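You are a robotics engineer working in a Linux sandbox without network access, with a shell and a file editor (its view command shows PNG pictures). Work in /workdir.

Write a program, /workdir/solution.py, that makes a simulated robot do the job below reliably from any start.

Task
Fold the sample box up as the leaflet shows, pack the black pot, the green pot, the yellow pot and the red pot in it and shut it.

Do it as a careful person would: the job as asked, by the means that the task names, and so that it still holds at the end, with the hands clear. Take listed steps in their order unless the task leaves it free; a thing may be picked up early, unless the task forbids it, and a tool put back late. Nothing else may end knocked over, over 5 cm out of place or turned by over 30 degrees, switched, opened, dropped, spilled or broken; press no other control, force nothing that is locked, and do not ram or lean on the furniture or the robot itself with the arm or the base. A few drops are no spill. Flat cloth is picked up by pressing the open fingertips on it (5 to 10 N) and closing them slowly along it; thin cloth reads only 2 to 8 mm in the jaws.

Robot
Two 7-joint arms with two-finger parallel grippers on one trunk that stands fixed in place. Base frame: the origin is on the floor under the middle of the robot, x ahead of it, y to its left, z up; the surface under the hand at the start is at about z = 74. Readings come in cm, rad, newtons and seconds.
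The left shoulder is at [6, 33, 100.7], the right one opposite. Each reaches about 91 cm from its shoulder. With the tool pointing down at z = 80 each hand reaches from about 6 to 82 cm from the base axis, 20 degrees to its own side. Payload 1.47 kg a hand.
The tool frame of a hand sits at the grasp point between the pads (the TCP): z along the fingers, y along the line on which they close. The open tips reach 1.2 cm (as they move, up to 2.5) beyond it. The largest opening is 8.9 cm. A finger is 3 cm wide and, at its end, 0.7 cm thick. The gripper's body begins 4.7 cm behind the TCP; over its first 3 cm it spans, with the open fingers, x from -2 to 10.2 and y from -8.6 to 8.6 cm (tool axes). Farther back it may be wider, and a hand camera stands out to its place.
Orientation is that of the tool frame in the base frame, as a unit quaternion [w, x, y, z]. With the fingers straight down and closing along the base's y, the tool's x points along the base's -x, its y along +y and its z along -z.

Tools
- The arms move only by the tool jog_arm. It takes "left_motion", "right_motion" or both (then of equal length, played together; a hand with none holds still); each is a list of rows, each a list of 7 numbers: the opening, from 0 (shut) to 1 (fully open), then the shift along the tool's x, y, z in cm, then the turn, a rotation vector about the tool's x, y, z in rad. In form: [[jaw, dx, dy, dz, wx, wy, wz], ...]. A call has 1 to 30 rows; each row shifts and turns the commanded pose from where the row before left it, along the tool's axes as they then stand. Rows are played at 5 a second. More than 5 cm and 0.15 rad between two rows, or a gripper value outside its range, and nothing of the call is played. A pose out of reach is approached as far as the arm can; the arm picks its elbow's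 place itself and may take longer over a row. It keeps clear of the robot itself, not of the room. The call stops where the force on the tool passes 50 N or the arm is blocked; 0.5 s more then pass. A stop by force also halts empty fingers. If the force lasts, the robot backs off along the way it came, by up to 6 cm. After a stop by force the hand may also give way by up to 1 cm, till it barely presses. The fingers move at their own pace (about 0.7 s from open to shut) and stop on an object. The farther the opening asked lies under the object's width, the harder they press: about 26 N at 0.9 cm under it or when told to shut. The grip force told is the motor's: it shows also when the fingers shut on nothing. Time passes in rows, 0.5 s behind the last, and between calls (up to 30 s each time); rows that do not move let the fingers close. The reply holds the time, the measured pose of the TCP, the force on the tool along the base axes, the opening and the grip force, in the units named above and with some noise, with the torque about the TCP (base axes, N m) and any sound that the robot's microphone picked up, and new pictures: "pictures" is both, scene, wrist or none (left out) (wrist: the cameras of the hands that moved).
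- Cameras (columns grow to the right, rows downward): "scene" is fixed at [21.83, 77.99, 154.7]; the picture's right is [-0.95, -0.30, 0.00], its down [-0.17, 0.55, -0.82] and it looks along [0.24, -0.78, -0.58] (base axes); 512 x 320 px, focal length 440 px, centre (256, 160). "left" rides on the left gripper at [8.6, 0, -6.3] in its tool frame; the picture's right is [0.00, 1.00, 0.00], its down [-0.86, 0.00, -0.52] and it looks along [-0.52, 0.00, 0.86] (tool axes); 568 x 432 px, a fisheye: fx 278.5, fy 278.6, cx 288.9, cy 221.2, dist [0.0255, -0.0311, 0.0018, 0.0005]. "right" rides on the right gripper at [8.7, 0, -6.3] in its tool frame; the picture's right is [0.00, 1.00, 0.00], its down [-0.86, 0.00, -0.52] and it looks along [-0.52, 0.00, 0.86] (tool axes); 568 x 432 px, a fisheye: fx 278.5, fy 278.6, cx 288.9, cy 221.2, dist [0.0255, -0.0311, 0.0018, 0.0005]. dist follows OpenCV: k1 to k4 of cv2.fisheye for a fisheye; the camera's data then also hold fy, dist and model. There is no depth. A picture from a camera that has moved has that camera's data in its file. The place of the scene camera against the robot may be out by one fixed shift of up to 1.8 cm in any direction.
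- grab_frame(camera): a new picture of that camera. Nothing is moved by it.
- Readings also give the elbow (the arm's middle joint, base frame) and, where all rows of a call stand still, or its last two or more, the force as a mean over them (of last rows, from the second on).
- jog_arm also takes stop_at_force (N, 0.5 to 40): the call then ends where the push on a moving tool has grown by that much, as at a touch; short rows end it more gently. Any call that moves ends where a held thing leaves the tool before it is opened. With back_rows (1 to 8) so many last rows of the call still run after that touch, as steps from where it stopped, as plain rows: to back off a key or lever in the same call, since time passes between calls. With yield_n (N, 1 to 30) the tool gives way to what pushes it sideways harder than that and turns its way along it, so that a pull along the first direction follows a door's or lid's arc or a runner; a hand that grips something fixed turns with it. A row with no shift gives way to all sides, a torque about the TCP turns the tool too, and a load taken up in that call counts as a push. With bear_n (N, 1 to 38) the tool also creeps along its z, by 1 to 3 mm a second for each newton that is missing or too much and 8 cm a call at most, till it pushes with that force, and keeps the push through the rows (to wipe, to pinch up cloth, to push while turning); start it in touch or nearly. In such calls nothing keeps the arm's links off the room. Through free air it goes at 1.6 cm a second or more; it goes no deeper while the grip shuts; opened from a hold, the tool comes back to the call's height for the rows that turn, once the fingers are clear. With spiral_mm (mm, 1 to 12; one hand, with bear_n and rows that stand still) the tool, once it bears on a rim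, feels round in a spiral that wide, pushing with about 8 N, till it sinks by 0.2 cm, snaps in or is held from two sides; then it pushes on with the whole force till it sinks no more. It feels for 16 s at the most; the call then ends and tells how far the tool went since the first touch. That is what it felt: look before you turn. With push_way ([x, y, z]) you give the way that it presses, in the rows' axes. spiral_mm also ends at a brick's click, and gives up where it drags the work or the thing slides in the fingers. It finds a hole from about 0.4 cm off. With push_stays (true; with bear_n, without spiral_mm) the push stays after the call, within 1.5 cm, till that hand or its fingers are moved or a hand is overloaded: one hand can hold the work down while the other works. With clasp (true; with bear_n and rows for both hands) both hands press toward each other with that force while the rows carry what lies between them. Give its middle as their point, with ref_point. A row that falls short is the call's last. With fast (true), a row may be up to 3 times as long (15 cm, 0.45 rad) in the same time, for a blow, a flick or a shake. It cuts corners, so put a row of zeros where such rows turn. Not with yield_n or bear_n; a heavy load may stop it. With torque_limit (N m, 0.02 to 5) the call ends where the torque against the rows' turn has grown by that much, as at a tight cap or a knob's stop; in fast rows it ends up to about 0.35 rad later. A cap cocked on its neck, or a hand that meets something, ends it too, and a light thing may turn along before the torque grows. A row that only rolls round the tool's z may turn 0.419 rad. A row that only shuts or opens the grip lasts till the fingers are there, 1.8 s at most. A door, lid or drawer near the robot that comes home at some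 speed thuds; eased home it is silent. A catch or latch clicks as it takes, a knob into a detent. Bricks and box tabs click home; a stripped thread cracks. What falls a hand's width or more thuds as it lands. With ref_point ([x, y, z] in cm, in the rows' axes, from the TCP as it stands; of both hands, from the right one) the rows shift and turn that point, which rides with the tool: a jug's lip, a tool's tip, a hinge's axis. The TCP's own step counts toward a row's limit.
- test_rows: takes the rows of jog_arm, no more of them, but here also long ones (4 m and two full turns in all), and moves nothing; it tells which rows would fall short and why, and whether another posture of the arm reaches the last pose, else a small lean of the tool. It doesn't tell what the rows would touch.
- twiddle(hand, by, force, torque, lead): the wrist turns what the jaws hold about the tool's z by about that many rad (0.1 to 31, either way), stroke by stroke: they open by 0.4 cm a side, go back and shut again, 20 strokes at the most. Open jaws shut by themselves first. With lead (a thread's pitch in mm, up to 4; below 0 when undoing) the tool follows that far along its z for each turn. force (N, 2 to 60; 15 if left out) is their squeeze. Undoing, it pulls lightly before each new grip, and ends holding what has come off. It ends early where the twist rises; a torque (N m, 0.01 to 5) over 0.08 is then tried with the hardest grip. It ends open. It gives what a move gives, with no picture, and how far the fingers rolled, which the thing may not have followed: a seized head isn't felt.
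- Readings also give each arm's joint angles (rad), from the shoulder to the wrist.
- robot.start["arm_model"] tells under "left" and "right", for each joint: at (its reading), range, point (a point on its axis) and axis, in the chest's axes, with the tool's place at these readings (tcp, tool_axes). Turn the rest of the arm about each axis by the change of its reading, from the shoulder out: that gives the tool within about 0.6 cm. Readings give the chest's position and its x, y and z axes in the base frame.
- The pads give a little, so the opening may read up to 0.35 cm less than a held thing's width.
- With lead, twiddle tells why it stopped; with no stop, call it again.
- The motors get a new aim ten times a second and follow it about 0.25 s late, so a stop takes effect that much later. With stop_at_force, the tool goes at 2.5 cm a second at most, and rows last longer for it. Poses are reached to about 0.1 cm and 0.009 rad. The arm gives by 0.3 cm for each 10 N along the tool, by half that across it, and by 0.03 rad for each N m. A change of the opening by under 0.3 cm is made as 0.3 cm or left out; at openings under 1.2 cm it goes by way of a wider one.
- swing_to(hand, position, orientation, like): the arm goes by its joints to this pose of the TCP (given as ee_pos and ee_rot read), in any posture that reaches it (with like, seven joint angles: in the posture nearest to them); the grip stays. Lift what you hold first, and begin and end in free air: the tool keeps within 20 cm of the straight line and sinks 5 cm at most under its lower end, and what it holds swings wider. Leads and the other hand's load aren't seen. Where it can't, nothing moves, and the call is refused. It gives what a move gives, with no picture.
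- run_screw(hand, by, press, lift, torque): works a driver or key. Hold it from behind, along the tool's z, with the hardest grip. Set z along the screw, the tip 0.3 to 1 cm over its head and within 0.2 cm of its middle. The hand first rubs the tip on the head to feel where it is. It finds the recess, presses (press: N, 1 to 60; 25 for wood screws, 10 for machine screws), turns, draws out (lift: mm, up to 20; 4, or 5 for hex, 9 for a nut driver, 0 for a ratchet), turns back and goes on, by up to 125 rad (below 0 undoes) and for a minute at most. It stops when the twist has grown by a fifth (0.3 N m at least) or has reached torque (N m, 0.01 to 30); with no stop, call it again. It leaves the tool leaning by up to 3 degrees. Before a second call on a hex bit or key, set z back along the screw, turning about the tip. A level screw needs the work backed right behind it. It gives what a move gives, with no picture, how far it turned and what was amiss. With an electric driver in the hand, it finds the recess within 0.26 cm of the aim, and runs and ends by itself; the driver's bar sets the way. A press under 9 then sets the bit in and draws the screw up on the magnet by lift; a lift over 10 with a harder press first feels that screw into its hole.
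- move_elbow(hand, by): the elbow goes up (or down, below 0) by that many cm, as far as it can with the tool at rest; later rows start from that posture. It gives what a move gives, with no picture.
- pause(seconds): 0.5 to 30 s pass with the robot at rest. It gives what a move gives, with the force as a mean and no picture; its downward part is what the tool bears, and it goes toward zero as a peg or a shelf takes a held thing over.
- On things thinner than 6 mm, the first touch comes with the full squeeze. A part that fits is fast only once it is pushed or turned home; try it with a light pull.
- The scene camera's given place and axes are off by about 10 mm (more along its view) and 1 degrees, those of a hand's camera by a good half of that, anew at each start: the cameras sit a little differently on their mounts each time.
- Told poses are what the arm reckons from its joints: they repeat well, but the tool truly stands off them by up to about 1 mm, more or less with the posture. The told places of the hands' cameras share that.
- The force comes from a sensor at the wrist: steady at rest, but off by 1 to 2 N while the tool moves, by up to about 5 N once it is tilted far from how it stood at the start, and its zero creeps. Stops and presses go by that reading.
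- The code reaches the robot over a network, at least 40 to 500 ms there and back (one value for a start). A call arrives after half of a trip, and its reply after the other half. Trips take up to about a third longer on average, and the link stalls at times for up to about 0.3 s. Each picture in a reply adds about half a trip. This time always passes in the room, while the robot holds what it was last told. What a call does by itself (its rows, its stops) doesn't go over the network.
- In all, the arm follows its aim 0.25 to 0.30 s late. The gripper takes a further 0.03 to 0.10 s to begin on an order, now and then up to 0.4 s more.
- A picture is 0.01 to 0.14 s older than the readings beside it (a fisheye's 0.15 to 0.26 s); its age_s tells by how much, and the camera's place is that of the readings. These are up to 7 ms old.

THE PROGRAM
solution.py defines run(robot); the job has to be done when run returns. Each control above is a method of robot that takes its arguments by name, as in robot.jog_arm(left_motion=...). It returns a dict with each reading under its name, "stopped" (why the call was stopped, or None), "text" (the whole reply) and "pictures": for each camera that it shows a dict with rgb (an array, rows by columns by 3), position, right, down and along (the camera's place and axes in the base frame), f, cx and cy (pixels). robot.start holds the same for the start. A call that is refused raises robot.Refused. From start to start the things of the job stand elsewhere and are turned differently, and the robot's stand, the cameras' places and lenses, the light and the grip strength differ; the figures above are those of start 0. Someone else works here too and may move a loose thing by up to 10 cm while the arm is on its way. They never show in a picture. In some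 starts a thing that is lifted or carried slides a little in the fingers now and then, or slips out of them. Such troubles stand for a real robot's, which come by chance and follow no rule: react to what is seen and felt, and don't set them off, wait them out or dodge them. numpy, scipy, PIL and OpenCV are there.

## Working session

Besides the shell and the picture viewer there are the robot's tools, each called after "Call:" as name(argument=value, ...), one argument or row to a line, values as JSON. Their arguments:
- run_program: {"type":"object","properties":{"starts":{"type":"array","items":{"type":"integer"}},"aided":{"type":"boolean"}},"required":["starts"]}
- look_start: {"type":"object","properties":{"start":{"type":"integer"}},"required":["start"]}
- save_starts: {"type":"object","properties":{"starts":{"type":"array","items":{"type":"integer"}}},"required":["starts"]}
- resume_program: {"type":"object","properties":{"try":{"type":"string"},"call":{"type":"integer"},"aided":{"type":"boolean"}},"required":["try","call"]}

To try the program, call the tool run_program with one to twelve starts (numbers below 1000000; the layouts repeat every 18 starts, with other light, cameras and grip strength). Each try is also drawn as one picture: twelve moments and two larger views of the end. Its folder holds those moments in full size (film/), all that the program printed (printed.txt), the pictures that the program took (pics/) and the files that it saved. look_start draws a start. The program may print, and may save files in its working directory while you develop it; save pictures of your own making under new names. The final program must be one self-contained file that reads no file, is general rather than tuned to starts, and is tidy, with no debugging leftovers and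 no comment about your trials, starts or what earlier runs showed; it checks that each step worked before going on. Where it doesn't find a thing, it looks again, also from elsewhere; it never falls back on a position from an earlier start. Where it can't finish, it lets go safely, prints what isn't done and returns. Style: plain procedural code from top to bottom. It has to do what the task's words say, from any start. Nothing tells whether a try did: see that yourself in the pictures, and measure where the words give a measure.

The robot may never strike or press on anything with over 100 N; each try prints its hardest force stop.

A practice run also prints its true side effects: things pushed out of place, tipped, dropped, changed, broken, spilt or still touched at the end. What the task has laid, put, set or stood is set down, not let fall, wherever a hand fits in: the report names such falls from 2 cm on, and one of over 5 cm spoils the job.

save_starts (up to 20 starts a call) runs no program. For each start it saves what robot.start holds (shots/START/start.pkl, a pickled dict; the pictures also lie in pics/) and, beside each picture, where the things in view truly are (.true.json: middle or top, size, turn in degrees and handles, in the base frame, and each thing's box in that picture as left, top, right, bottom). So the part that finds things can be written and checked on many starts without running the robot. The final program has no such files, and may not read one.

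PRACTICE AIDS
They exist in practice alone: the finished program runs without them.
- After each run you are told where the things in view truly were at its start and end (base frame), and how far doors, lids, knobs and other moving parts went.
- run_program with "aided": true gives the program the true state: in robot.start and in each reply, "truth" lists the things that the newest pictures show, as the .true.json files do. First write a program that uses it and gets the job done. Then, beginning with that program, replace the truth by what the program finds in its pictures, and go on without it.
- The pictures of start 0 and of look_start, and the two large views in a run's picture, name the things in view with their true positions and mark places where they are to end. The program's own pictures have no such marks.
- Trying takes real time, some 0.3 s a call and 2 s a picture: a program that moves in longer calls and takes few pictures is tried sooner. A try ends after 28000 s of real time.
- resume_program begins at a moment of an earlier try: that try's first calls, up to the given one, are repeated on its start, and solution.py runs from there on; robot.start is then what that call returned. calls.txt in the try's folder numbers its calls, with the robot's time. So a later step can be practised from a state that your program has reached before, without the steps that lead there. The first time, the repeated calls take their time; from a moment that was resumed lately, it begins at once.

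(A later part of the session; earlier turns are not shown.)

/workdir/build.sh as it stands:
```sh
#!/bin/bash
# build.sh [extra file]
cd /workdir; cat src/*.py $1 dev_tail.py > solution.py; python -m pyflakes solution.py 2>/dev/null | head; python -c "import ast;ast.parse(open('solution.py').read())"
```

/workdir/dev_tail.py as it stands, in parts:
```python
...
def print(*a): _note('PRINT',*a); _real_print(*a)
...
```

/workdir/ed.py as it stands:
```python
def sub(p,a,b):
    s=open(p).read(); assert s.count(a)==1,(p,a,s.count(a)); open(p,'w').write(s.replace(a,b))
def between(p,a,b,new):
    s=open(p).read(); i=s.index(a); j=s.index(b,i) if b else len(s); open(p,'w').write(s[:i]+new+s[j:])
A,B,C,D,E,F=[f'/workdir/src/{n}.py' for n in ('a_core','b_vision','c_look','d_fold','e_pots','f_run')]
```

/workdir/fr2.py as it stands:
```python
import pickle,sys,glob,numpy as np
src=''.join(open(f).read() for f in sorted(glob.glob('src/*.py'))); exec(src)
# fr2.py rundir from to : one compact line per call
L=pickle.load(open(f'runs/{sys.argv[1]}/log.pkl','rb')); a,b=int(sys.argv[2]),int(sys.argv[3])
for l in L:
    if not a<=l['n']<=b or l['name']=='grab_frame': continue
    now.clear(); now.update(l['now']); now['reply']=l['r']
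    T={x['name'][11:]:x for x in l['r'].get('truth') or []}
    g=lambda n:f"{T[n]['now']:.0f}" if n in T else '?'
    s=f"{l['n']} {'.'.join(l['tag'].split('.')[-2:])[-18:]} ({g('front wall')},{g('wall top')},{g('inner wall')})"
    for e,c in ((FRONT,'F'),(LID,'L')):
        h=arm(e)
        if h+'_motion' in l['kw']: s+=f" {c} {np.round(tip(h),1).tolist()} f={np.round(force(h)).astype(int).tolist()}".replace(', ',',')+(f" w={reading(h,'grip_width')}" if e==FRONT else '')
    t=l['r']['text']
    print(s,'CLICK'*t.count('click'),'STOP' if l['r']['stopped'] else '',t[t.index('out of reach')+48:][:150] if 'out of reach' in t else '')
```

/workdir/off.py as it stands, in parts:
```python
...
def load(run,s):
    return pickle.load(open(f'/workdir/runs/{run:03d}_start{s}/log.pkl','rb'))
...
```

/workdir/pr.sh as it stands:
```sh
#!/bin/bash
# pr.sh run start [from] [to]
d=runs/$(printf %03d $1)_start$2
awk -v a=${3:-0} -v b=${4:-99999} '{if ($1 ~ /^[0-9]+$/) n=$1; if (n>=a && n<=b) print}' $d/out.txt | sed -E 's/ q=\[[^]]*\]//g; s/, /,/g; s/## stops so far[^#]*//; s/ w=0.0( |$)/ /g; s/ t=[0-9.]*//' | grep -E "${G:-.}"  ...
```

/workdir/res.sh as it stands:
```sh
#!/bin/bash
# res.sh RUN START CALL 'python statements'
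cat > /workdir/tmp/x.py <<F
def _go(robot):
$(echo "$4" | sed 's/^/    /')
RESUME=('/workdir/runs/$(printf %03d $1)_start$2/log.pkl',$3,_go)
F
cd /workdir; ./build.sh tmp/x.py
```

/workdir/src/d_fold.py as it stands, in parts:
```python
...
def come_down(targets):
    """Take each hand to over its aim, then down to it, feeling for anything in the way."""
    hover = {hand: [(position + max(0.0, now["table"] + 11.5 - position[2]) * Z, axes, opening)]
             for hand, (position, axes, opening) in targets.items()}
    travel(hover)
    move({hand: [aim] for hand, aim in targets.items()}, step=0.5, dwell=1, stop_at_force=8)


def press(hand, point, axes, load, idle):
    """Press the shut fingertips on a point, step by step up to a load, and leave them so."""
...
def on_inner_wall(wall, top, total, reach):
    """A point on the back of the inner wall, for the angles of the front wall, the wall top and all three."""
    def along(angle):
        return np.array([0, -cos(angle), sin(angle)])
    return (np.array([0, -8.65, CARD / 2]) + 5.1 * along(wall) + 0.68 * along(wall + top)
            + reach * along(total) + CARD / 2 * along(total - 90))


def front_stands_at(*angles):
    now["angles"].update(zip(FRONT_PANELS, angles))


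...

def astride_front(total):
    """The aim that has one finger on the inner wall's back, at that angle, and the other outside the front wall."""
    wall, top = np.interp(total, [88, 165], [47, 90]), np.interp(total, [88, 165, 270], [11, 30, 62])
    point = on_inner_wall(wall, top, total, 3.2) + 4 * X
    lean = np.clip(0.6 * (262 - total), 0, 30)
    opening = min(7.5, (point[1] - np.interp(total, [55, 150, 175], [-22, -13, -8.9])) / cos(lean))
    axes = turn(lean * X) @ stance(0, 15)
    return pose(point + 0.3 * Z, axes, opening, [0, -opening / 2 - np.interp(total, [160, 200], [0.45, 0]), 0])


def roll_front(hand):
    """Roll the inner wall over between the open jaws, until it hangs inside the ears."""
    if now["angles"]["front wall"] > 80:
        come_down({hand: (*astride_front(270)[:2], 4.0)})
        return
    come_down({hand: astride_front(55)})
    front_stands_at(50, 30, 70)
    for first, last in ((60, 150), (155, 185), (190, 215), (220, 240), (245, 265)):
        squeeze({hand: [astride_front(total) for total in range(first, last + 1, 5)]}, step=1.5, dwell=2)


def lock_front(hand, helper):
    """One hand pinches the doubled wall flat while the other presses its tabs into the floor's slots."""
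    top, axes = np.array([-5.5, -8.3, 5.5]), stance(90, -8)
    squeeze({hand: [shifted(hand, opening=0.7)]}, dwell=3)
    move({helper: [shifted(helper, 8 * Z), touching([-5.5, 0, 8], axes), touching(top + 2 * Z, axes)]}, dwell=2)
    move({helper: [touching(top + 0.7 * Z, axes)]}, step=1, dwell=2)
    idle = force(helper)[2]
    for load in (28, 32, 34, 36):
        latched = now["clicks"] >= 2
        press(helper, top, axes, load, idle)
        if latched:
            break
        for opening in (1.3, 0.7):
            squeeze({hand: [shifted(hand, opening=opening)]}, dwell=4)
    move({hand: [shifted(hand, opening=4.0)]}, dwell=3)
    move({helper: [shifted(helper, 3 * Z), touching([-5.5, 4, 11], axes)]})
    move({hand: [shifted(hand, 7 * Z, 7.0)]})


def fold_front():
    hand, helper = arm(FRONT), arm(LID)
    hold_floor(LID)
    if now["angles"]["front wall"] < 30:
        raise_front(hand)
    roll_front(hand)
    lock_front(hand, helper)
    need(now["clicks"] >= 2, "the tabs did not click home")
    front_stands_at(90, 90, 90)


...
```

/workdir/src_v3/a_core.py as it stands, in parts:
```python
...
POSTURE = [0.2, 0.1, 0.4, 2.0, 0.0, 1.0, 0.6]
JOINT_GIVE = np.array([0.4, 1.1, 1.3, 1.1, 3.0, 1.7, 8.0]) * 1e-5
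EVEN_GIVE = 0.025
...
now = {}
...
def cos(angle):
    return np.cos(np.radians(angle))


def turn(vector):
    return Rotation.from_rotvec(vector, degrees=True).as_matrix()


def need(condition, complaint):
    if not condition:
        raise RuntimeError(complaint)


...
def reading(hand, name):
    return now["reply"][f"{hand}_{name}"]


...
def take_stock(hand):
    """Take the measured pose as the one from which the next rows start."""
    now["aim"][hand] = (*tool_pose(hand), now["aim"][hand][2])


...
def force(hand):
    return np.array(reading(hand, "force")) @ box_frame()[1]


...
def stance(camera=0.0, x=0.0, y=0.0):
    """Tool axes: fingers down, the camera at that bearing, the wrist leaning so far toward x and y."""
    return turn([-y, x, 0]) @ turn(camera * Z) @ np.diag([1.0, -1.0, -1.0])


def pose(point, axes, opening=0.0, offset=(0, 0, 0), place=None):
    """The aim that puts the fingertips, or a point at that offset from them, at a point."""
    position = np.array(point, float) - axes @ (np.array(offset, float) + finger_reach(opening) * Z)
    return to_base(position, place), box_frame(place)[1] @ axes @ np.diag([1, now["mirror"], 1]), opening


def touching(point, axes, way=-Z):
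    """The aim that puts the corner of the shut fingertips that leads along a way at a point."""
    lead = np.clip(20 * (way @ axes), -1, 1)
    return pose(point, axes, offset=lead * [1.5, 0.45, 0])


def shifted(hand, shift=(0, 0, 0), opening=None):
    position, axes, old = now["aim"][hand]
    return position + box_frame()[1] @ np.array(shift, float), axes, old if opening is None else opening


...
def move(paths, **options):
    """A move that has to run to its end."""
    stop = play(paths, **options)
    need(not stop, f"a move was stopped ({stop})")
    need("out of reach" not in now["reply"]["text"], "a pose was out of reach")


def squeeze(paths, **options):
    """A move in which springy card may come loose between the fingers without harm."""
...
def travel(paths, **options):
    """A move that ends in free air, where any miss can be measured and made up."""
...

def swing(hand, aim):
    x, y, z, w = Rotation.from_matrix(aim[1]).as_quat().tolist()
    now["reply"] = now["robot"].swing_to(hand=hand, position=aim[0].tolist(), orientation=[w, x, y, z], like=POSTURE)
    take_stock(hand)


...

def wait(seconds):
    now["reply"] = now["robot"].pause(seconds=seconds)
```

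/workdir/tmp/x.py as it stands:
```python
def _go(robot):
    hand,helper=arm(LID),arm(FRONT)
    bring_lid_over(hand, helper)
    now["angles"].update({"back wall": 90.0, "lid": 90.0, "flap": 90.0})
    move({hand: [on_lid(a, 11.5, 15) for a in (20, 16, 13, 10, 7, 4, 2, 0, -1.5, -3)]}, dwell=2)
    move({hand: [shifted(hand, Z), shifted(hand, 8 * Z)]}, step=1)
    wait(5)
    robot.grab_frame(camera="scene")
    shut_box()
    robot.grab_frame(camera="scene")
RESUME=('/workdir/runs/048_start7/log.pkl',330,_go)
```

```bash
cd /workdir && cat > t15.py <<'E'
import pickle,sys,glob,numpy as np
for d in [x for r in sys.argv[1:] for x in sorted(glob.glob(f'runs/{int(r):03d}_start*'))]:
    L=pickle.load(open(d+'/log.pkl','rb'))
    for l in L:
        if l['tag'].endswith('lock_front.move'):
            r=l['r']; m=l['now']['mirror']; f,h=('right','left') if m>0 else ('left','right')
            s=np.array([1,m,1])
            print(d[9:].ljust(9),np.round(l['now']['place']*[1,m,m]).astype(int),'F',np.round(r[f+'_joint angles'],1)[:6],np.round(r[f+'_elbow']*s).astype(int),'L',np.round(r[h+'_joint angles'],1)[:6],np.round(r[h+'_elbow']*s).astype(int),'MEET' if 'out of reach' in r['text'] else ''); break
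E
python t15.py 54 | tr -s ' '; grep -h "out of reach" runs/054_start{77,174}/out.txt | grep -v PRINT | sed -E 's/\|.*## /## /' | cut -c1-200
```

```text
start116 [48 -6 0] F [ 0.4 0.5 -0. 1.8 0.1 1.1] [ 24 -26 123] L [ 0.9 0.5 -0. 1.7 -0.2 0.8] [ 17 18 124] 
start136 [44 -6 0] F [ 0.1 0.4 0.3 2. -0.1 1. ] [ 23 -30 125] L [-1.2 -0.8 2. 1.8 0.8 1. ] [ 2 10 119] 
start155 [39 -6 0] F [ 0.7 0.3 -0.3 2.2 0.2 0.9] [ 18 -25 127] L [-1. -1. 1.8 1.9 1. 1.1] [ -4 10 116] 
start174 [40 -6 0] F [ 0.8 0.3 -0.4 2.2 0.3 0.9] [ 17 -24 127] L [ 0.9 0.4 0.2 1.9 -0.3 0.8] [ 15 20 126] 
start18 [44 -6 0] F [0.2 0.4 0.2 2. 0. 1. ] [ 22 -29 126] L [-1.2 -0.9 2. 1.8 0.8 1. ] [ 2 9 118] 
start194 [49 -6 0] F [ 0.4 0.5 -0.1 1.8 0.1 1.1] [ 24 -26 123] L [ 1. 0.5 -0.1 1.7 -0.1 0.8] [ 17 17 123] 
start214 [49 -8 0] F [ 0.4 0.5 -0.1 1.8 0.1 1. ] [ 24 -26 123] L [-1.4 -0.9 2.1 1.6 0.8 1. ] [ 6 8 117] 
start233 [39 -6 0] F [0.2 0.3 0.2 2.2 0.1 0.9] [ 19 -29 127] L [-1. -0.9 1.8 1.9 0.9 1. ] [ -3 10 117] 
start37 [39 -2 0] F [ 0.9 0.4 -0.4 2.1 0.3 0.9] [ 17 -22 126] L [ 0.7 0.3 0.4 2.1 -0.3 0.7] [ 15 23 127] 
start56 [49 -6 0] F [-0.2 0.7 0.7 1.8 -0.3 1.1] [ 28 -34 121] L [ 0.8 0.5 0.2 1.7 -0.3 0.8] [ 19 19 123] 
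start77 [44 -8 0] F [-1.9 -0.7 2.2 2. 0.7 1.2] [ 17 -16 122] L [-1.1 -0.7 1.9 2.1 0.8 0.8] [ 2 13 123] MEET
start96 [43 0 0] F [-1.8 -0.7 2.2 1.9 0.7 1.2] [ 16 -13 120] L [ 0. 0.2 0.8 2.3 -0.4 0.7] [ 14 29 129] MEET
156 t=419.9 fold_front.lock_front.move ## left hand out of reach, approached as far as the arm can: row 5 (row 5: the arm would meet the other arm; short by 0.9 cm and 0.052 rad)
157 t=420.8 work.attempt.let_go ## left hand out of reach, approached as far as the arm can: row 1 (row 1: the arm would meet the other arm; short by 1.4 cm and 0.0 rad)
178 t=469.6 fold_front.lock_front.move ## left hand out of reach, approached as far as the arm can: row 8 (row 8: the arm would meet the other arm; short by 2.1 cm and 0.0 rad)
179 t=470.5 work.attempt.let_go ## left hand out of reach, approached as far as the arm can: row 1 (row 1: the arm would meet the other arm; short by 1.7 cm and 0.0 rad)
255 t=626.7 fold_front.lock_front.move ## left hand out of reach, approached as far as the arm can: row 6 (row 6: the arm would meet the other arm; short by 0.7 cm and 0.0 rad)
275 t=672.6 fold_front.lock_front.move ## left hand out of reach, approached as far as the arm can: row 8 (row 8: the arm would meet the other arm; short by 1.6 cm and 0.0 rad)
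186 t=491.8 fold_front.lock_front.move ## left hand out of reach, approached as far as the arm can: row 6 (row 6: the arm would meet the other arm; short by 2.4 cm and 0.0 rad)
187 t=492.8 work.attempt.let_go ## left hand out of reach, approached as far as the arm can: row 1 (row 1: the arm would meet the other arm; short by 1.5 cm and 0.0 rad)
300 t=729.2 fold_front.lock_front.move ## left hand out of reach, approached as far as the arm can: row 8 (row 8: the arm would meet the other arm; short by 1.2 cm and 0.0 rad)
301 t=730.1 work.attempt.let_go ## left hand out of reach, approached as far as the arm can: row 1 (row 1: the arm would meet the other arm; short by 1.7 cm and 0.0 rad)
```

```bash
cd /workdir && python - <<'E'
exec(open('ed.py').read())
between(D,"def astride_front(","def fold_front(",'''def astride_front(total):
    """The aim that has one finger on the inner wall's back, at that angle, and the other outside the front wall.

    Toward the end the finger goes down to the wall's foot, which would else wedge itself against the floor.
    """
    wall, top = np.interp(total, [88, 165], [47, 90]), np.interp(total, [88, 165, 270], [11, 30, 62])
    _, y, z = on_inner_wall(wall, top, total, np.interp(total, [205, 240], [3.2, 5.2]))
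    lean = np.clip(0.85 * (240 - total), 0, 30)
    opening = min(7.5, (y - np.interp(total, [55, 150, 175], [-22, -13, -8.9])) / cos(lean))
    offset = [0, -opening / 2 - np.interp(total, [160, 200], [0.45, 0]), 0]
    return pose([4, y, max(z + 0.3, 1.0)], turn(lean * X) @ stance(0, 15), opening, offset)


def roll_front(hand):
    """Roll the inner wall over between the open jaws, until it hangs inside the ears."""
    rolled = now["angles"]["front wall"] > 80
    come_down({hand: (*astride_front(270)[:2], 4.0) if rolled else astride_front(55)})
    raise_elbow(hand)
    if not rolled:
        front_stands_at(50, 30, 70)
        for first, last in ((60, 150), (155, 185), (190, 215), (220, 235), (240, 250)):
            squeeze({hand: [astride_front(total) for total in range(first, last + 1, 5)]}, step=1.5, dwell=2)


def pinch_front(hand):
    """Pinch the doubled wall flat at its foot; the jaws rise as they shut, to draw the tabs off the floor."""
    position, axes, _ = astride_front(270)
    for _ in range(3):
        strokes = [(0, 2.4), (0.1, 1.9), (0.2, 1.4), (0.4, 0.3)]
        squeeze({hand: [(position + rise * Z, axes, opening) for rise, opening in strokes]}, dwell=3)
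        if reading(hand, "grip_width") < 1.12:
            return
        squeeze({hand: [shifted(hand, opening=2.4)]}, dwell=2)
    need(False, "the doubled wall could not be pinched flat")


def lock_front(hand, helper):
    """While one hand keeps the wall pinched, the other presses its tabs into the floor's slots."""
    top, axes = np.array([-5.5, -8.3, 5.5]), stance(90, -8)
    move({helper: [shifted(helper, 8 * Z)]})
    raise_elbow(helper)
    move({helper: [touching([-5.5, 0, 8], axes), touching(top + 2 * Z, axes)]}, dwell=2)
    move({helper: [touching(top + 0.7 * Z, axes)]}, step=1, dwell=2)
    idle = force(helper)[2]
    for load in (28, 32, 34, 36):
        latched = now["clicks"] >= 2
        press(helper, top, axes, load, idle)
        if latched:
            break
        for opening in (1.3, 0.7):
            squeeze({hand: [shifted(hand, opening=opening)]}, dwell=4)
    move({hand: [shifted(hand, opening=4.0)]}, dwell=3)
    move({helper: [shifted(helper, 3 * Z), touching([-5.5, 4, 11], axes)]})
    move({hand: [shifted(hand, 9 * Z, 7.0)]})


''')
sub(D,"""    roll_front(hand)
    lock_front(""","""    roll_front(hand)
    pinch_front(hand)
    lock_front(""")
sub(A,"def wait(seconds):",'''def raise_elbow(hand):
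    """Lift the elbow, which tends to swing in toward the other arm; the tool stays where it is."""
    now["reply"] = now["robot"].move_elbow(hand=hand, by=15)


def wait(seconds):''')
E
./res.sh 54 77 147 'hand, helper = arm(FRONT), arm(LID)
robot.grab_frame(camera="scene")
roll_front(hand); pinch_front(hand); lock_front(hand, helper)'; W=100 ./pr.sh 54 77 147 148
```

```text
147 fold_front.raise_front.move | r tip=[0.04,-16.47,8.03] e=[0.0,0.0,0.0] F=[-0.1,-0.2,-0.1] 
148 roll_front.come_down.travel | r tip=[4.01,-18.06,10.01] e=[0.0,0.0,-0.0] F=[0.1,-0.1,-0.3] w=7.4
```

Call:
resume_program(
  try="054_start77",
  call=147,
  aided=true,
)

```text
start 77: the program crashed; ended at 423 s after 13 calls; force stops 0; side effects: sb box front is still touched; sb box inner is still touched; picture: runs/055_start77/film.png
truly, at the start (base frame, cm): sample box middle [44.7, -10.9, 74.1], turned 10.0 degrees; black pot middle [58.7, -27.6, 75.2], turned -53.0 degrees; sample box inside top [44.7, -10.7, 74.3], turned 10.0 degrees; green pot middle [63.7, -5.5, 75.2], turned -119.0 degrees; yellow pot middle [67.7, -15.5, 75.2], turned -81.0 degrees; red pot middle [63.7, 9.7, 75.2], turned 36.0 degrees; sample box inner wall middle [47.8, -27.6, 74.1], turned to -0.0 degrees (shut 90.0, open 0.0); sample box wall top middle [47.3, -24.8, 74.1], turned to -0.0 degrees (shut 90.0, open 0.0); sample box front wall middle [46.7, -22.0, 74.1], turned to -0.0 degrees (shut 90.0, open 0.0); sample box right lid wing middle [50.2, 12.7, 74.1], turned to 0.0 degrees (shut 90.0, open 0.0); sample box right back ear middle [53.2, 2.0, 74.1], turned to 0.0 degrees (shut 90.0, open 0.0); sample box left front ear middle [36.2, -23.9, 74.1], turned to -0.0 degrees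 (shut 90.0, open 0.0); sample box lid middle [40.8, 10.7, 74.1], turned to 0.0 degrees (shut 90.0, open 0.0); sample box back wall middle [42.7, 0.1, 74.1], turned to -0.0 degrees (shut 90.0, open 0.0); sample box right front ear middle [57.3, -20.1, 74.1], turned to -0.0 degrees (shut 90.0, open 0.0); sample box lid flap middle [38.9, 20.7, 74.1], turned to 0.0 degrees (shut 90.0, open 0.0)
truly, at the end (base frame, cm): sample box middle [44.3, -8.1, 74.2], turned 0.0 degrees; black pot middle [58.7, -27.6, 75.2], turned -53.0 degrees; sample box inside top [44.3, -7.9, 74.3], turned 0.0 degrees; green pot middle [63.7, -5.5, 75.2], turned -119.0 degrees; yellow pot middle [67.7, -15.5, 75.2], turned -81.0 degrees; red pot middle [63.7, 9.7, 75.2], turned 36.0 degrees; sample box right front ear middle [49.6, -16.4, 76.8], turned to 89.6 degrees (shut 90.0, open 0.0); sample box inner wall middle [44.3, -16.1, 77.0], turned to 108.1 degrees (shut 90.0, open 0.0); sample box front wall middle [44.3, -16.7, 76.8], turned to 89.9 degrees (shut 90.0, open 0.0); sample box wall top middle [44.3, -16.4, 79.4], turned to 72.1 degrees (shut 90.0, open 0.0); sample box left side middle [36.1, -8.1, 76.8], turned to 88.4 degrees (shut 90.0, open 0.0); sample box right side middle [52.5, -8.0, 76.8], turned to 88.8 degrees (shut 90.0, open 0.0); sample box left front ear middle [39.0, -16.4, 76.8], turned to 89.6 degrees (shut 90.0, open 0.0); sample box left back ear middle [38.9, 0.2, 76.8], turned to 91.3 degrees (shut 90.0, open 0.0); sample box right back ear middle [49.6, 0.2, 76.8], turned to 90.9 degrees (shut 90.0, open 0.0); sample box back wall middle [44.2, 3.2, 74.2], turned to -0.1 degrees (shut 90.0, open 0.0)
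truly, parts that move: sample box inner wall turns from 90 (shut) to 0 (open) degrees: -0 at the start, -0.5 to 108.2 on the way, 108.1 at the end; sample box wall top turns from 90 (shut) to 0 (open) degrees: -0 at the start, -0.8 to 97.1 on the way, 72.1 at the end; sample box front wall turns from 90 (shut) to 0 (open) degrees: -0 at the start, -0.2 to 90.5 on the way, 89.9 at the end; sample box right lid wing turns from 90 (shut) to 0 (open) degrees: 0 at the start, 0 to 0.3 on the way, 0.2 at the end; sample box right back ear turns from 90 (shut) to 0 (open) degrees: 0 at the start, -27.2 to 162.6 on the way, 90.9 at the end; sample box left front ear turns from 90 (shut) to 0 (open) degrees: -0 at the start, -24.5 to 163.2 on the way, 89.6 at the end; sample box lid turns from 90 (shut) to 0 (open) degrees: 0 at the start, -0.3 to 0 on the way, -0.2 at the end; sample box back wall turns from 90 (shut) to 0 (open) degrees: -0 at the start, -0.1 to 0.3 on the way, -0.1 at the end
Traceback (most recent call last):
  File "solution.py", line 1339, in run
    RESUME[2](rb)
    ~~~~~~~~~^^^^
  File "solution.py", line 1285, in _go
    roll_front(hand); pinch_front(hand); lock_front(hand, helper)
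                                         ~~~~~~~~~~^^^^^^^^^^^^^^
  File "solution.py", line 895, in lock_front
    move({helper: [touching([-5.5, 0, 8], axes), touching(top + 2 * Z, axes)]}, dwell=2)
    ~~~~^^^^^^^^^^^^^^^^^^^^^^^^^^^^^^^^^^^^^^^^^^^^^^^^^^^^^^^^^^^^^^^^^^^^^^^^^^^^^^^^
  File "solution.py", line 242, in move
    need("out of reach" not in now["reply"]["text"], "a pose was out of reach")
    ~~~~^^^^^^^^^^^^^^^^^^^^^^^^^^^^^^^^^^^^^^^^^^^^^^^^^^^^^^^^^^^^^^^^^^^^^^^
  File "solution.py", line 53, in need
    raise RuntimeError(complaint)
RuntimeError: a pose was out of reach
```

```bash
cd /workdir && python fr2.py 055_start77 0 999; grep -E "elbow" runs/055_start77/out.txt | sed -E 's/tip=.*q=/q=/' | cut -c1-220
```

```text
149 come_down.travel (46,20,24) F [4.0,-18.0,10.1] f=[0,0,0] w=7.47   
150 come_down.move (46,20,24) F [3.9,-18.0,5.2] f=[0,0,0] w=7.47   
151 _front.raise_elbow (46,20,24)   row 1
chest position: [-0.06, 0.02, 100.71]
chest axes: [[1.0, 0.0, 0.0005], [0.0, 1.0, -0.0001], [-0.0005, 0.0001, 1.0]]
152 roll_front.squeeze (86,29,32) F [4.0,-10.1,5.8] f=[0,-1,2] w=7.44   
153 roll_front.squeeze (90,46,46) F [4.1,-7.1,4.9] f=[1,-1,3] w=4.37   
154 roll_front.squeeze (90,71,47) F [4.0,-6.8,3.3] f=[1,1,3] w=4.4   
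155 roll_front.squeeze (88,94,47) F [4.0,-6.9,2.0] f=[0,1,2] w=3.89   
156 roll_front.squeeze (89,97,60) F [4.0,-7.3,1.2] f=[0,1,3] w=2.77   
157 inch_front.squeeze (90,72,108) F [4.0,-8.2,1.3] f=[1,2,-1] w=0.96   
158 lock_front.move (90,72,108) L [-0.7,3.0,7.1] f=[0,-1,2]   
159 _front.raise_elbow (90,72,108)   row 1
right_ee_pos: [48.86, -16.36, 77.75]
right_ee_rot: [0.0, 0.992, 0.002, -0.13]
right_force: [-0.2, -0.1, -0.7]
right_moment: [-0.02, -0.03, 0.03]
160 lock_front.move (90,72,108) L [-5.0,-1.2,8.0] f=[1,-1,2]   row 4 (row 4: the arm would meet the other arm; short by 1.6 cm and 0.0 rad)
right_ee_pos: [48.85, -16.37, 77.74]
right_ee_rot: [0.001, 0.992, 0.002, 
151 t=403.0 roll_front.raise_elbow | r q=[-2.6, -0.4, 2.5, 2.1, 0.8, 1.2, -0.7] ## right hand out of reach, approached as far as the arm can: row 1
159 t=421.0 lock_front.raise_elbow | l q=[-2.3, -0.3, 3.0, 2.2, 0.6, 0.5, 1.8] ## left hand out of reach, approached as far as the arm can: row 1
```

```bash
cd /workdir && cat > t16.py <<'E'
import pickle,sys,glob,numpy as np
for d in sys.argv[1:]:
    L=pickle.load(open(f'runs/{d}/log.pkl','rb')); last=None; prev=None
    for l in L:
        if l['name']=='grab_frame': continue
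        r=l['r']; m=l['now']['mirror']; f='right' if m>0 else 'left'
        key='hold' if 'hold_floor' in l['tag'] else 'roll' if 'roll_front.come_down.move' in l['tag'] else 'lock' if l['tag'].endswith('lock_front.move') else None
        if key=='hold': prev=r; continue
        if key and key!=last:
            if key=='roll': print(d[9:],'| start',np.round(prev[f+'_joint angles'],1)[:3],round(m*prev[f+'_elbow'][1]),end=' ')
            print('|',key,np.round(r[f+'_joint angles'],1)[:3],round(m*r[f+'_elbow'][1]),'MEET' if 'meet' in r['text'] else '',end='\n' if key=='lock' else ' ')
            last=key
E
python t16.py 054_start174 054_start77 054_start96 054_start56 054_start37 054_start18 054_start136| tr -s ' '; python - <<'E'
import pickle,numpy as np
L=pickle.load(open('/workdir/runs/055_start77/log.pkl','rb'))
print([ (l['n'],np.round(l['r']['right_elbow']).tolist()) for l in L if l['n'] in (150,151,157)]); print(L[0]['now']['arm model']['right']['range'])
E
```

```text
[(150, [22.0, -24.0, 124.0]), (151, [22.0, -28.0, 125.0]), (157, [19.0, -19.0, 123.0])]
[[-3.05433, 3.05433], [-2.02458, 2.05949], [-3.05433, 3.05433], [-0.05236, 3.15905], [-3.05433, 3.05433], [-1.65806, 3.10669], [-3.05433, 3.05433]]Traceback (most recent call last):
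  File "/workdir/t16.py", line 10, in <module>
    if key=='roll': print(d[9:],'| start',np.round(prev[f+'_joint angles'],1)[:3],round(m*prev[f+'_elbow'][1]),end=' ')
                                                   ~~~~^^^^^^^^^^^^^^^^^^^
TypeError: 'NoneType' object is not subscriptable
```

```bash
cd /workdir && sed -i "s/key='hold' if 'hold_floor' in l\['tag'\]/key='hold' if 'hold_down' in l['tag']/" t16.py && python t16.py 054_start174 054_start77 054_start96 054_start56 054_start37 054_start18 054_start136| tr -s ' '
```

```text
174 | start [ 0.7 -0.6 -0.1] -42 | roll [ 0.4 0.3 -0.5] -30 | lock [ 0.8 0.3 -0.4] -24 
174 | start [ 0.8 -0.6 -0.2] -43 | roll [ 0.9 0.4 -1. ] -24 | lock [ 1.4 0.6 -1. ] -16 MEET
174 | start [ 0.6 -0.6 0. ] -40 | roll [ 0.5 0.3 -0.6] -29 | lock [ 1. 0.4 -0.6] -22 
174 | start [ 0.6 -0.6 0. ] -40 | roll [ 0.5 0.3 -0.6] -29 | lock [ 1. 0.4 -0.6] -22 
174 | start [ 0.6 -0.6 0. ] -40 | roll [ 0.5 0.3 -0.6] -29 | lock [ 1. 0.4 -0.6] -22 MEET
77 | start [-0.5 -0.8 0.8] -21 | roll [-2.4 -0.6 2.2] -24 | lock [-1.9 -0.7 2.2] -16 MEET
77 | start [ 0.5 -0.5 0. ] -37 | roll [ 0.3 0.4 -0.4] -30 | lock [ 0.8 0.4 -0.5] -23 MEET
77 | start [ 0.3 -0.2 0.1] -33 | roll [ 0.3 0.4 -0.3] -31 | lock [ 0.7 0.4 -0.3] -24 
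77 | start [ 0.8 -0.5 -0.2] -40 | roll [ 0.6 0.5 -0.7] -26 | lock [ 1.1 0.6 -0.8] -18 MEET
77 | start [ 0.5 -0.5 0. ] -37 | roll [ 0.4 0.4 -0.5] -29 | lock [ 0.8 0.5 -0.5] -22 MEET
96 | start [-0.4 -0.6 1. ] -23 | roll [-2.2 -0.5 2.2] -21 | lock [-1.8 -0.7 2.2] -13 MEET
96 | start [-0.4 -0.7 1. ] -22 | roll [-0.7 0.5 0.8] -40 | lock [0. 0.5 0.5] -30 
96 | start [-0. -0.4 0.6] -30 | roll [-0.1 0.3 0.2] -34 | lock [0.3 0.5 0.1] -26 
56 | start [-0.2 -0.4 0.6] -28 | roll [-0.8 0.7 0.9] -46 | lock [-0.2 0.7 0.7] -34 
56 | start [-0.4 -0.4 0.8] -26 | roll [-0.5 0.5 0.5] -40 | lock [0. 0.6 0.4] -31 
37 | start [ 0.8 -0.5 -0. ] -40 | roll [ 0.5 0.2 -0.4] -29 | lock [ 0.9 0.4 -0.4] -22 
37 | start [ 0.7 -0.5 -0. ] -40 | roll [ 0.7 0.3 -0.7] -27 | lock [ 1.1 0.4 -0.7] -20 
18 | start [ 0.2 -0.5 0.3] -33 | roll [-0.3 0.4 0.3] -36 | lock [0.2 0.4 0.2] -29 
18 | start [ 0.2 -0.5 0.3] -34 | roll [ 0.1 0.3 -0.1] -33 | lock [ 0.5 0.4 -0.1] -26 
136 | start [ 0.1 -0.5 0.4] -32 | roll [-0.5 0.4 0.5] -38 | lock [0.1 0.4 0.3] -30 
```

```bash
cd /workdir && python - <<'E'
exec(open('ed.py').read())
between(A,"def swing(hand","def wait(seconds)",'''def swing(hand, aim, posture=POSTURE):
    x, y, z, w = Rotation.from_matrix(aim[1]).as_quat().tolist()
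    now["reply"] = now["robot"].swing_to(hand=hand, position=aim[0].tolist(), orientation=[w, x, y, z], like=posture)
    take_stock(hand)


def straighten(hand, posture=POSTURE, slack=0.7):
    """Bring an arm whose elbow has wandered back to a posture; the hand ends where it is."""
    if np.abs(np.subtract(reading(hand, "joint angles"), posture))[[0, 2, 4]].max() > slack:
        try:
            swing(hand, now["aim"][hand], posture)
        except now["robot"].Refused:
            pass


''')
sub(A,"JOINT_GIVE =","ELBOW_OUT = [-0.8, 0.6, 0.9, 1.9, 0.0, 1.0, 0.6]\nJOINT_GIVE =")
sub(D,"""    come_down({hand: (*astride_front(270)[:2], 4.0) if rolled else astride_front(55)})
    raise_elbow(hand)
""","""    position, axes, opening = astride_front(55)
    travel({hand: [(position + 12 * Z, axes, opening)]})
    straighten(hand, ELBOW_OUT, 0.2)
    come_down({hand: (*astride_front(270)[:2], 4.0) if rolled else astride_front(55)})
""")
sub(D,"""    move({helper: [shifted(helper, 8 * Z)]})
    raise_elbow(helper)
    move({helper: [touching([-5.5, 0, 8], axes), touching(top + 2 * Z, axes)]}, dwell=2)
""","""    move({helper: [shifted(helper, 8 * Z), touching([-5.5, 0, 8], axes), touching(top + 2 * Z, axes)]}, dwell=2)
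""")
E
./res.sh 54 77 147 'hand, helper = arm(FRONT), arm(LID)
robot.grab_frame(camera="scene")
roll_front(hand); pinch_front(hand); lock_front(hand, helper)'
```

```text
(no output)
```

Call:
resume_program(
  try="054_start77",
  call=147,
  aided=true,
)

```text
start 77: the program ran to its end; ended at 443 s after 25 calls; force stops 0; side effects: none; picture: runs/056_start77/film.png
truly, at the start (base frame, cm): sample box middle [44.7, -10.9, 74.1], turned 10.0 degrees; black pot middle [58.7, -27.6, 75.2], turned -53.0 degrees; sample box inside top [44.7, -10.7, 74.3], turned 10.0 degrees; green pot middle [63.7, -5.5, 75.2], turned -119.0 degrees; yellow pot middle [67.7, -15.5, 75.2], turned -81.0 degrees; red pot middle [63.7, 9.7, 75.2], turned 36.0 degrees; sample box inner wall middle [47.8, -27.6, 74.1], turned to -0.0 degrees (shut 90.0, open 0.0); sample box wall top middle [47.3, -24.8, 74.1], turned to -0.0 degrees (shut 90.0, open 0.0); sample box front wall middle [46.7, -22.0, 74.1], turned to -0.0 degrees (shut 90.0, open 0.0); sample box right lid wing middle [50.2, 12.7, 74.1], turned to 0.0 degrees (shut 90.0, open 0.0); sample box right back ear middle [53.2, 2.0, 74.1], turned to 0.0 degrees (shut 90.0, open 0.0); sample box left front ear middle [36.2, -23.9, 74.1], turned to -0.0 degrees (shut 90.0, open 0.0); sample box lid middle [40.8, 10.7, 74.1], turned to 0.0 degrees (shut 90.0, open 0.0); sample box back wall middle [42.7, 0.1, 74.1], turned to -0.0 degrees (shut 90.0, open 0.0); sample box right front ear middle [57.3, -20.1, 74.1], turned to -0.0 degrees (shut 90.0, open 0.0); sample box lid flap middle [38.9, 20.7, 74.1], turned to 0.0 degrees (shut 90.0, open 0.0)
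truly, at the end (base frame, cm): sample box middle [44.3, -8.1, 74.1], turned 0.0 degrees; black pot middle [58.7, -27.6, 75.2], turned -53.0 degrees; sample box inside top [44.3, -8.0, 74.3], turned 0.0 degrees; green pot middle [63.7, -5.5, 75.2], turned -119.0 degrees; yellow pot middle [67.7, -15.5, 75.2], turned -81.0 degrees; red pot middle [63.7, 9.7, 75.2], turned 36.0 degrees; sample box wall top middle [44.3, -16.5, 79.2], turned to 92.3 degrees (shut 90.0, open 0.0); sample box right front ear middle [49.5, -16.5, 76.7], turned to 89.6 degrees (shut 90.0, open 0.0); sample box front wall middle [44.3, -16.8, 76.7], turned to 89.4 degrees (shut 90.0, open 0.0); sample box inner wall middle [44.3, -16.1, 76.7], turned to 86.9 degrees (shut 90.0, open 0.0); sample box left back ear middle [39.0, 0.1, 76.7], turned to 91.3 degrees (shut 90.0, open 0.0); sample box left side middle [36.2, -8.1, 76.7], turned to 89.7 degrees (shut 90.0, open 0.0); sample box right side middle [52.5, -8.1, 76.7], turned to 89.8 degrees (shut 90.0, open 0.0); sample box left front ear middle [39.1, -16.5, 76.7], turned to 89.6 degrees (shut 90.0, open 0.0); sample box right back ear middle [49.6, 0.1, 76.7], turned to 90.9 degrees (shut 90.0, open 0.0); sample box back wall middle [44.3, 3.1, 74.2], turned to 0.0 degrees (shut 90.0, open 0.0)
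truly, parts that move: sample box inner wall turns from 90 (shut) to 0 (open) degrees: -0 at the start, -0 to 109.8 on the way, 86.9 at the end; sample box wall top turns from 90 (shut) to 0 (open) degrees: -0 at the start, -0 to 97 on the way, 92.3 at the end; sample box front wall turns from 90 (shut) to 0 (open) degrees: -0 at the start, -0 to 90.5 on the way, 89.4 at the end; sample box right lid wing turns from 90 (shut) to 0 (open) degrees: 0 at the start, 0 to 0 on the way, 0 at the end; sample box right back ear turns from 90 (shut) to 0 (open) degrees: 0 at the start, 0 to 91 on the way, 90.9 at the end; sample box left front ear turns from 90 (shut) to 0 (open) degrees: -0 at the start, -0 to 92.4 on the way, 89.6 at the end; sample box lid turns from 90 (shut) to 0 (open) degrees: 0 at the start, 0 to 0.1 on the way, -0 at the end; sample box back wall turns from 90 (shut) to 0 (open) degrees: -0 at the start, -0.7 to 0.3 on the way, 0 at the end
```

```bash
cd /workdir && python fr2.py 056_start77 0 999 | cut -c1-150; python - <<'E'
import pickle,numpy as np
L=pickle.load(open('/workdir/runs/056_start77/log.pkl','rb'))
print([ (l['n'],round(l['r']['right_elbow'][1]),round(l['r']['left_force'][2])) for l in L if l['name']!='grab_frame'][:12])
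E
```

```text
149 roll_front.travel (46,20,24) F [4.0,-18.0,17.2] f=[0,0,0] w=7.47   
150 straighten.swing (46,20,24)   
151 come_down.travel (46,20,24) F [4.0,-18.0,10.0] f=[0,0,0] w=7.47   
152 come_down.move (46,20,24) F [4.0,-18.0,5.2] f=[0,0,0] w=7.47   
153 roll_front.squeeze (86,29,32) F [4.0,-10.1,5.8] f=[1,0,2] w=7.44   
154 roll_front.squeeze (90,46,46) F [4.0,-7.0,4.9] f=[0,-2,3] w=4.44   
155 roll_front.squeeze (90,69,48) F [4.0,-6.8,3.4] f=[0,-1,2] w=4.25  STOP 
156 squeeze.move (90,72,48) F [4.0,-6.9,3.4] f=[0,1,3] w=4.22 L [-0.1,2.9,0.8] f=[-4,1,35]   
157 roll_front.squeeze (88,94,50) F [4.0,-7.1,1.9] f=[-1,1,1] w=3.77   
158 roll_front.squeeze (89,97,62) F [4.0,-7.4,1.2] f=[1,2,1] w=2.74   
159 inch_front.squeeze (90,70,110) F [4.0,-8.3,1.3] f=[1,5,-3] w=0.96   
160 lock_front.move (90,71,110) L [-5.0,-8.3,7.4] f=[1,-1,1]   
161 lock_front.move (90,71,110) L [-5.0,-8.4,6.2] f=[1,-1,2]   
162 press.move (90,72,108) L [-5.1,-8.3,5.6] f=[-1,0,18]   
163 press.move (90,80,100) L [-5.1,-8.3,5.5] f=[0,1,25] CLICKCLICK  
164 press.move (90,80,100) L [-5.1,-8.3,5.5] f=[0,0,28]   
165 lock_front.squeeze (90,90,89) F [4.0,-8.4,1.3] f=[0,0,-1] w=1.26   
166 lock_front.squeeze (90,92,89) F [4.0,-8.5,1.4] f=[1,-2,0] w=0.96   
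167 press.move (90,92,89) L [-5.1,-8.3,5.4] f=[-1,0,17]   
168 press.move (90,92,89) L [-5.1,-8.3,5.4] f=[1,-1,27]   
169 press.move (90,92,89) L [-5.1,-8.3,5.4] f=[1,0,32]   
170 lock_front.move (90,92,87) F [4.0,-8.4,1.5] f=[0,0,0] w=4.0   
171 lock_front.move (89,92,87) L [-5.0,4.0,10.9] f=[1,-1,2]   
172 lock_front.move (89,92,87) F [4.2,-8.4,11.0] f=[0,0,0] w=6.99   
[(149, -42, 30), (150, -49, 30), (151, -50, 30), (152, -51, 30), (153, -49, 30), (154, -48, 30), (155, -45, 3), (156, -45, 35), (157, -39, 35), (158, -38, 35), (159, -38, 35), (160, -38, 1)]
```

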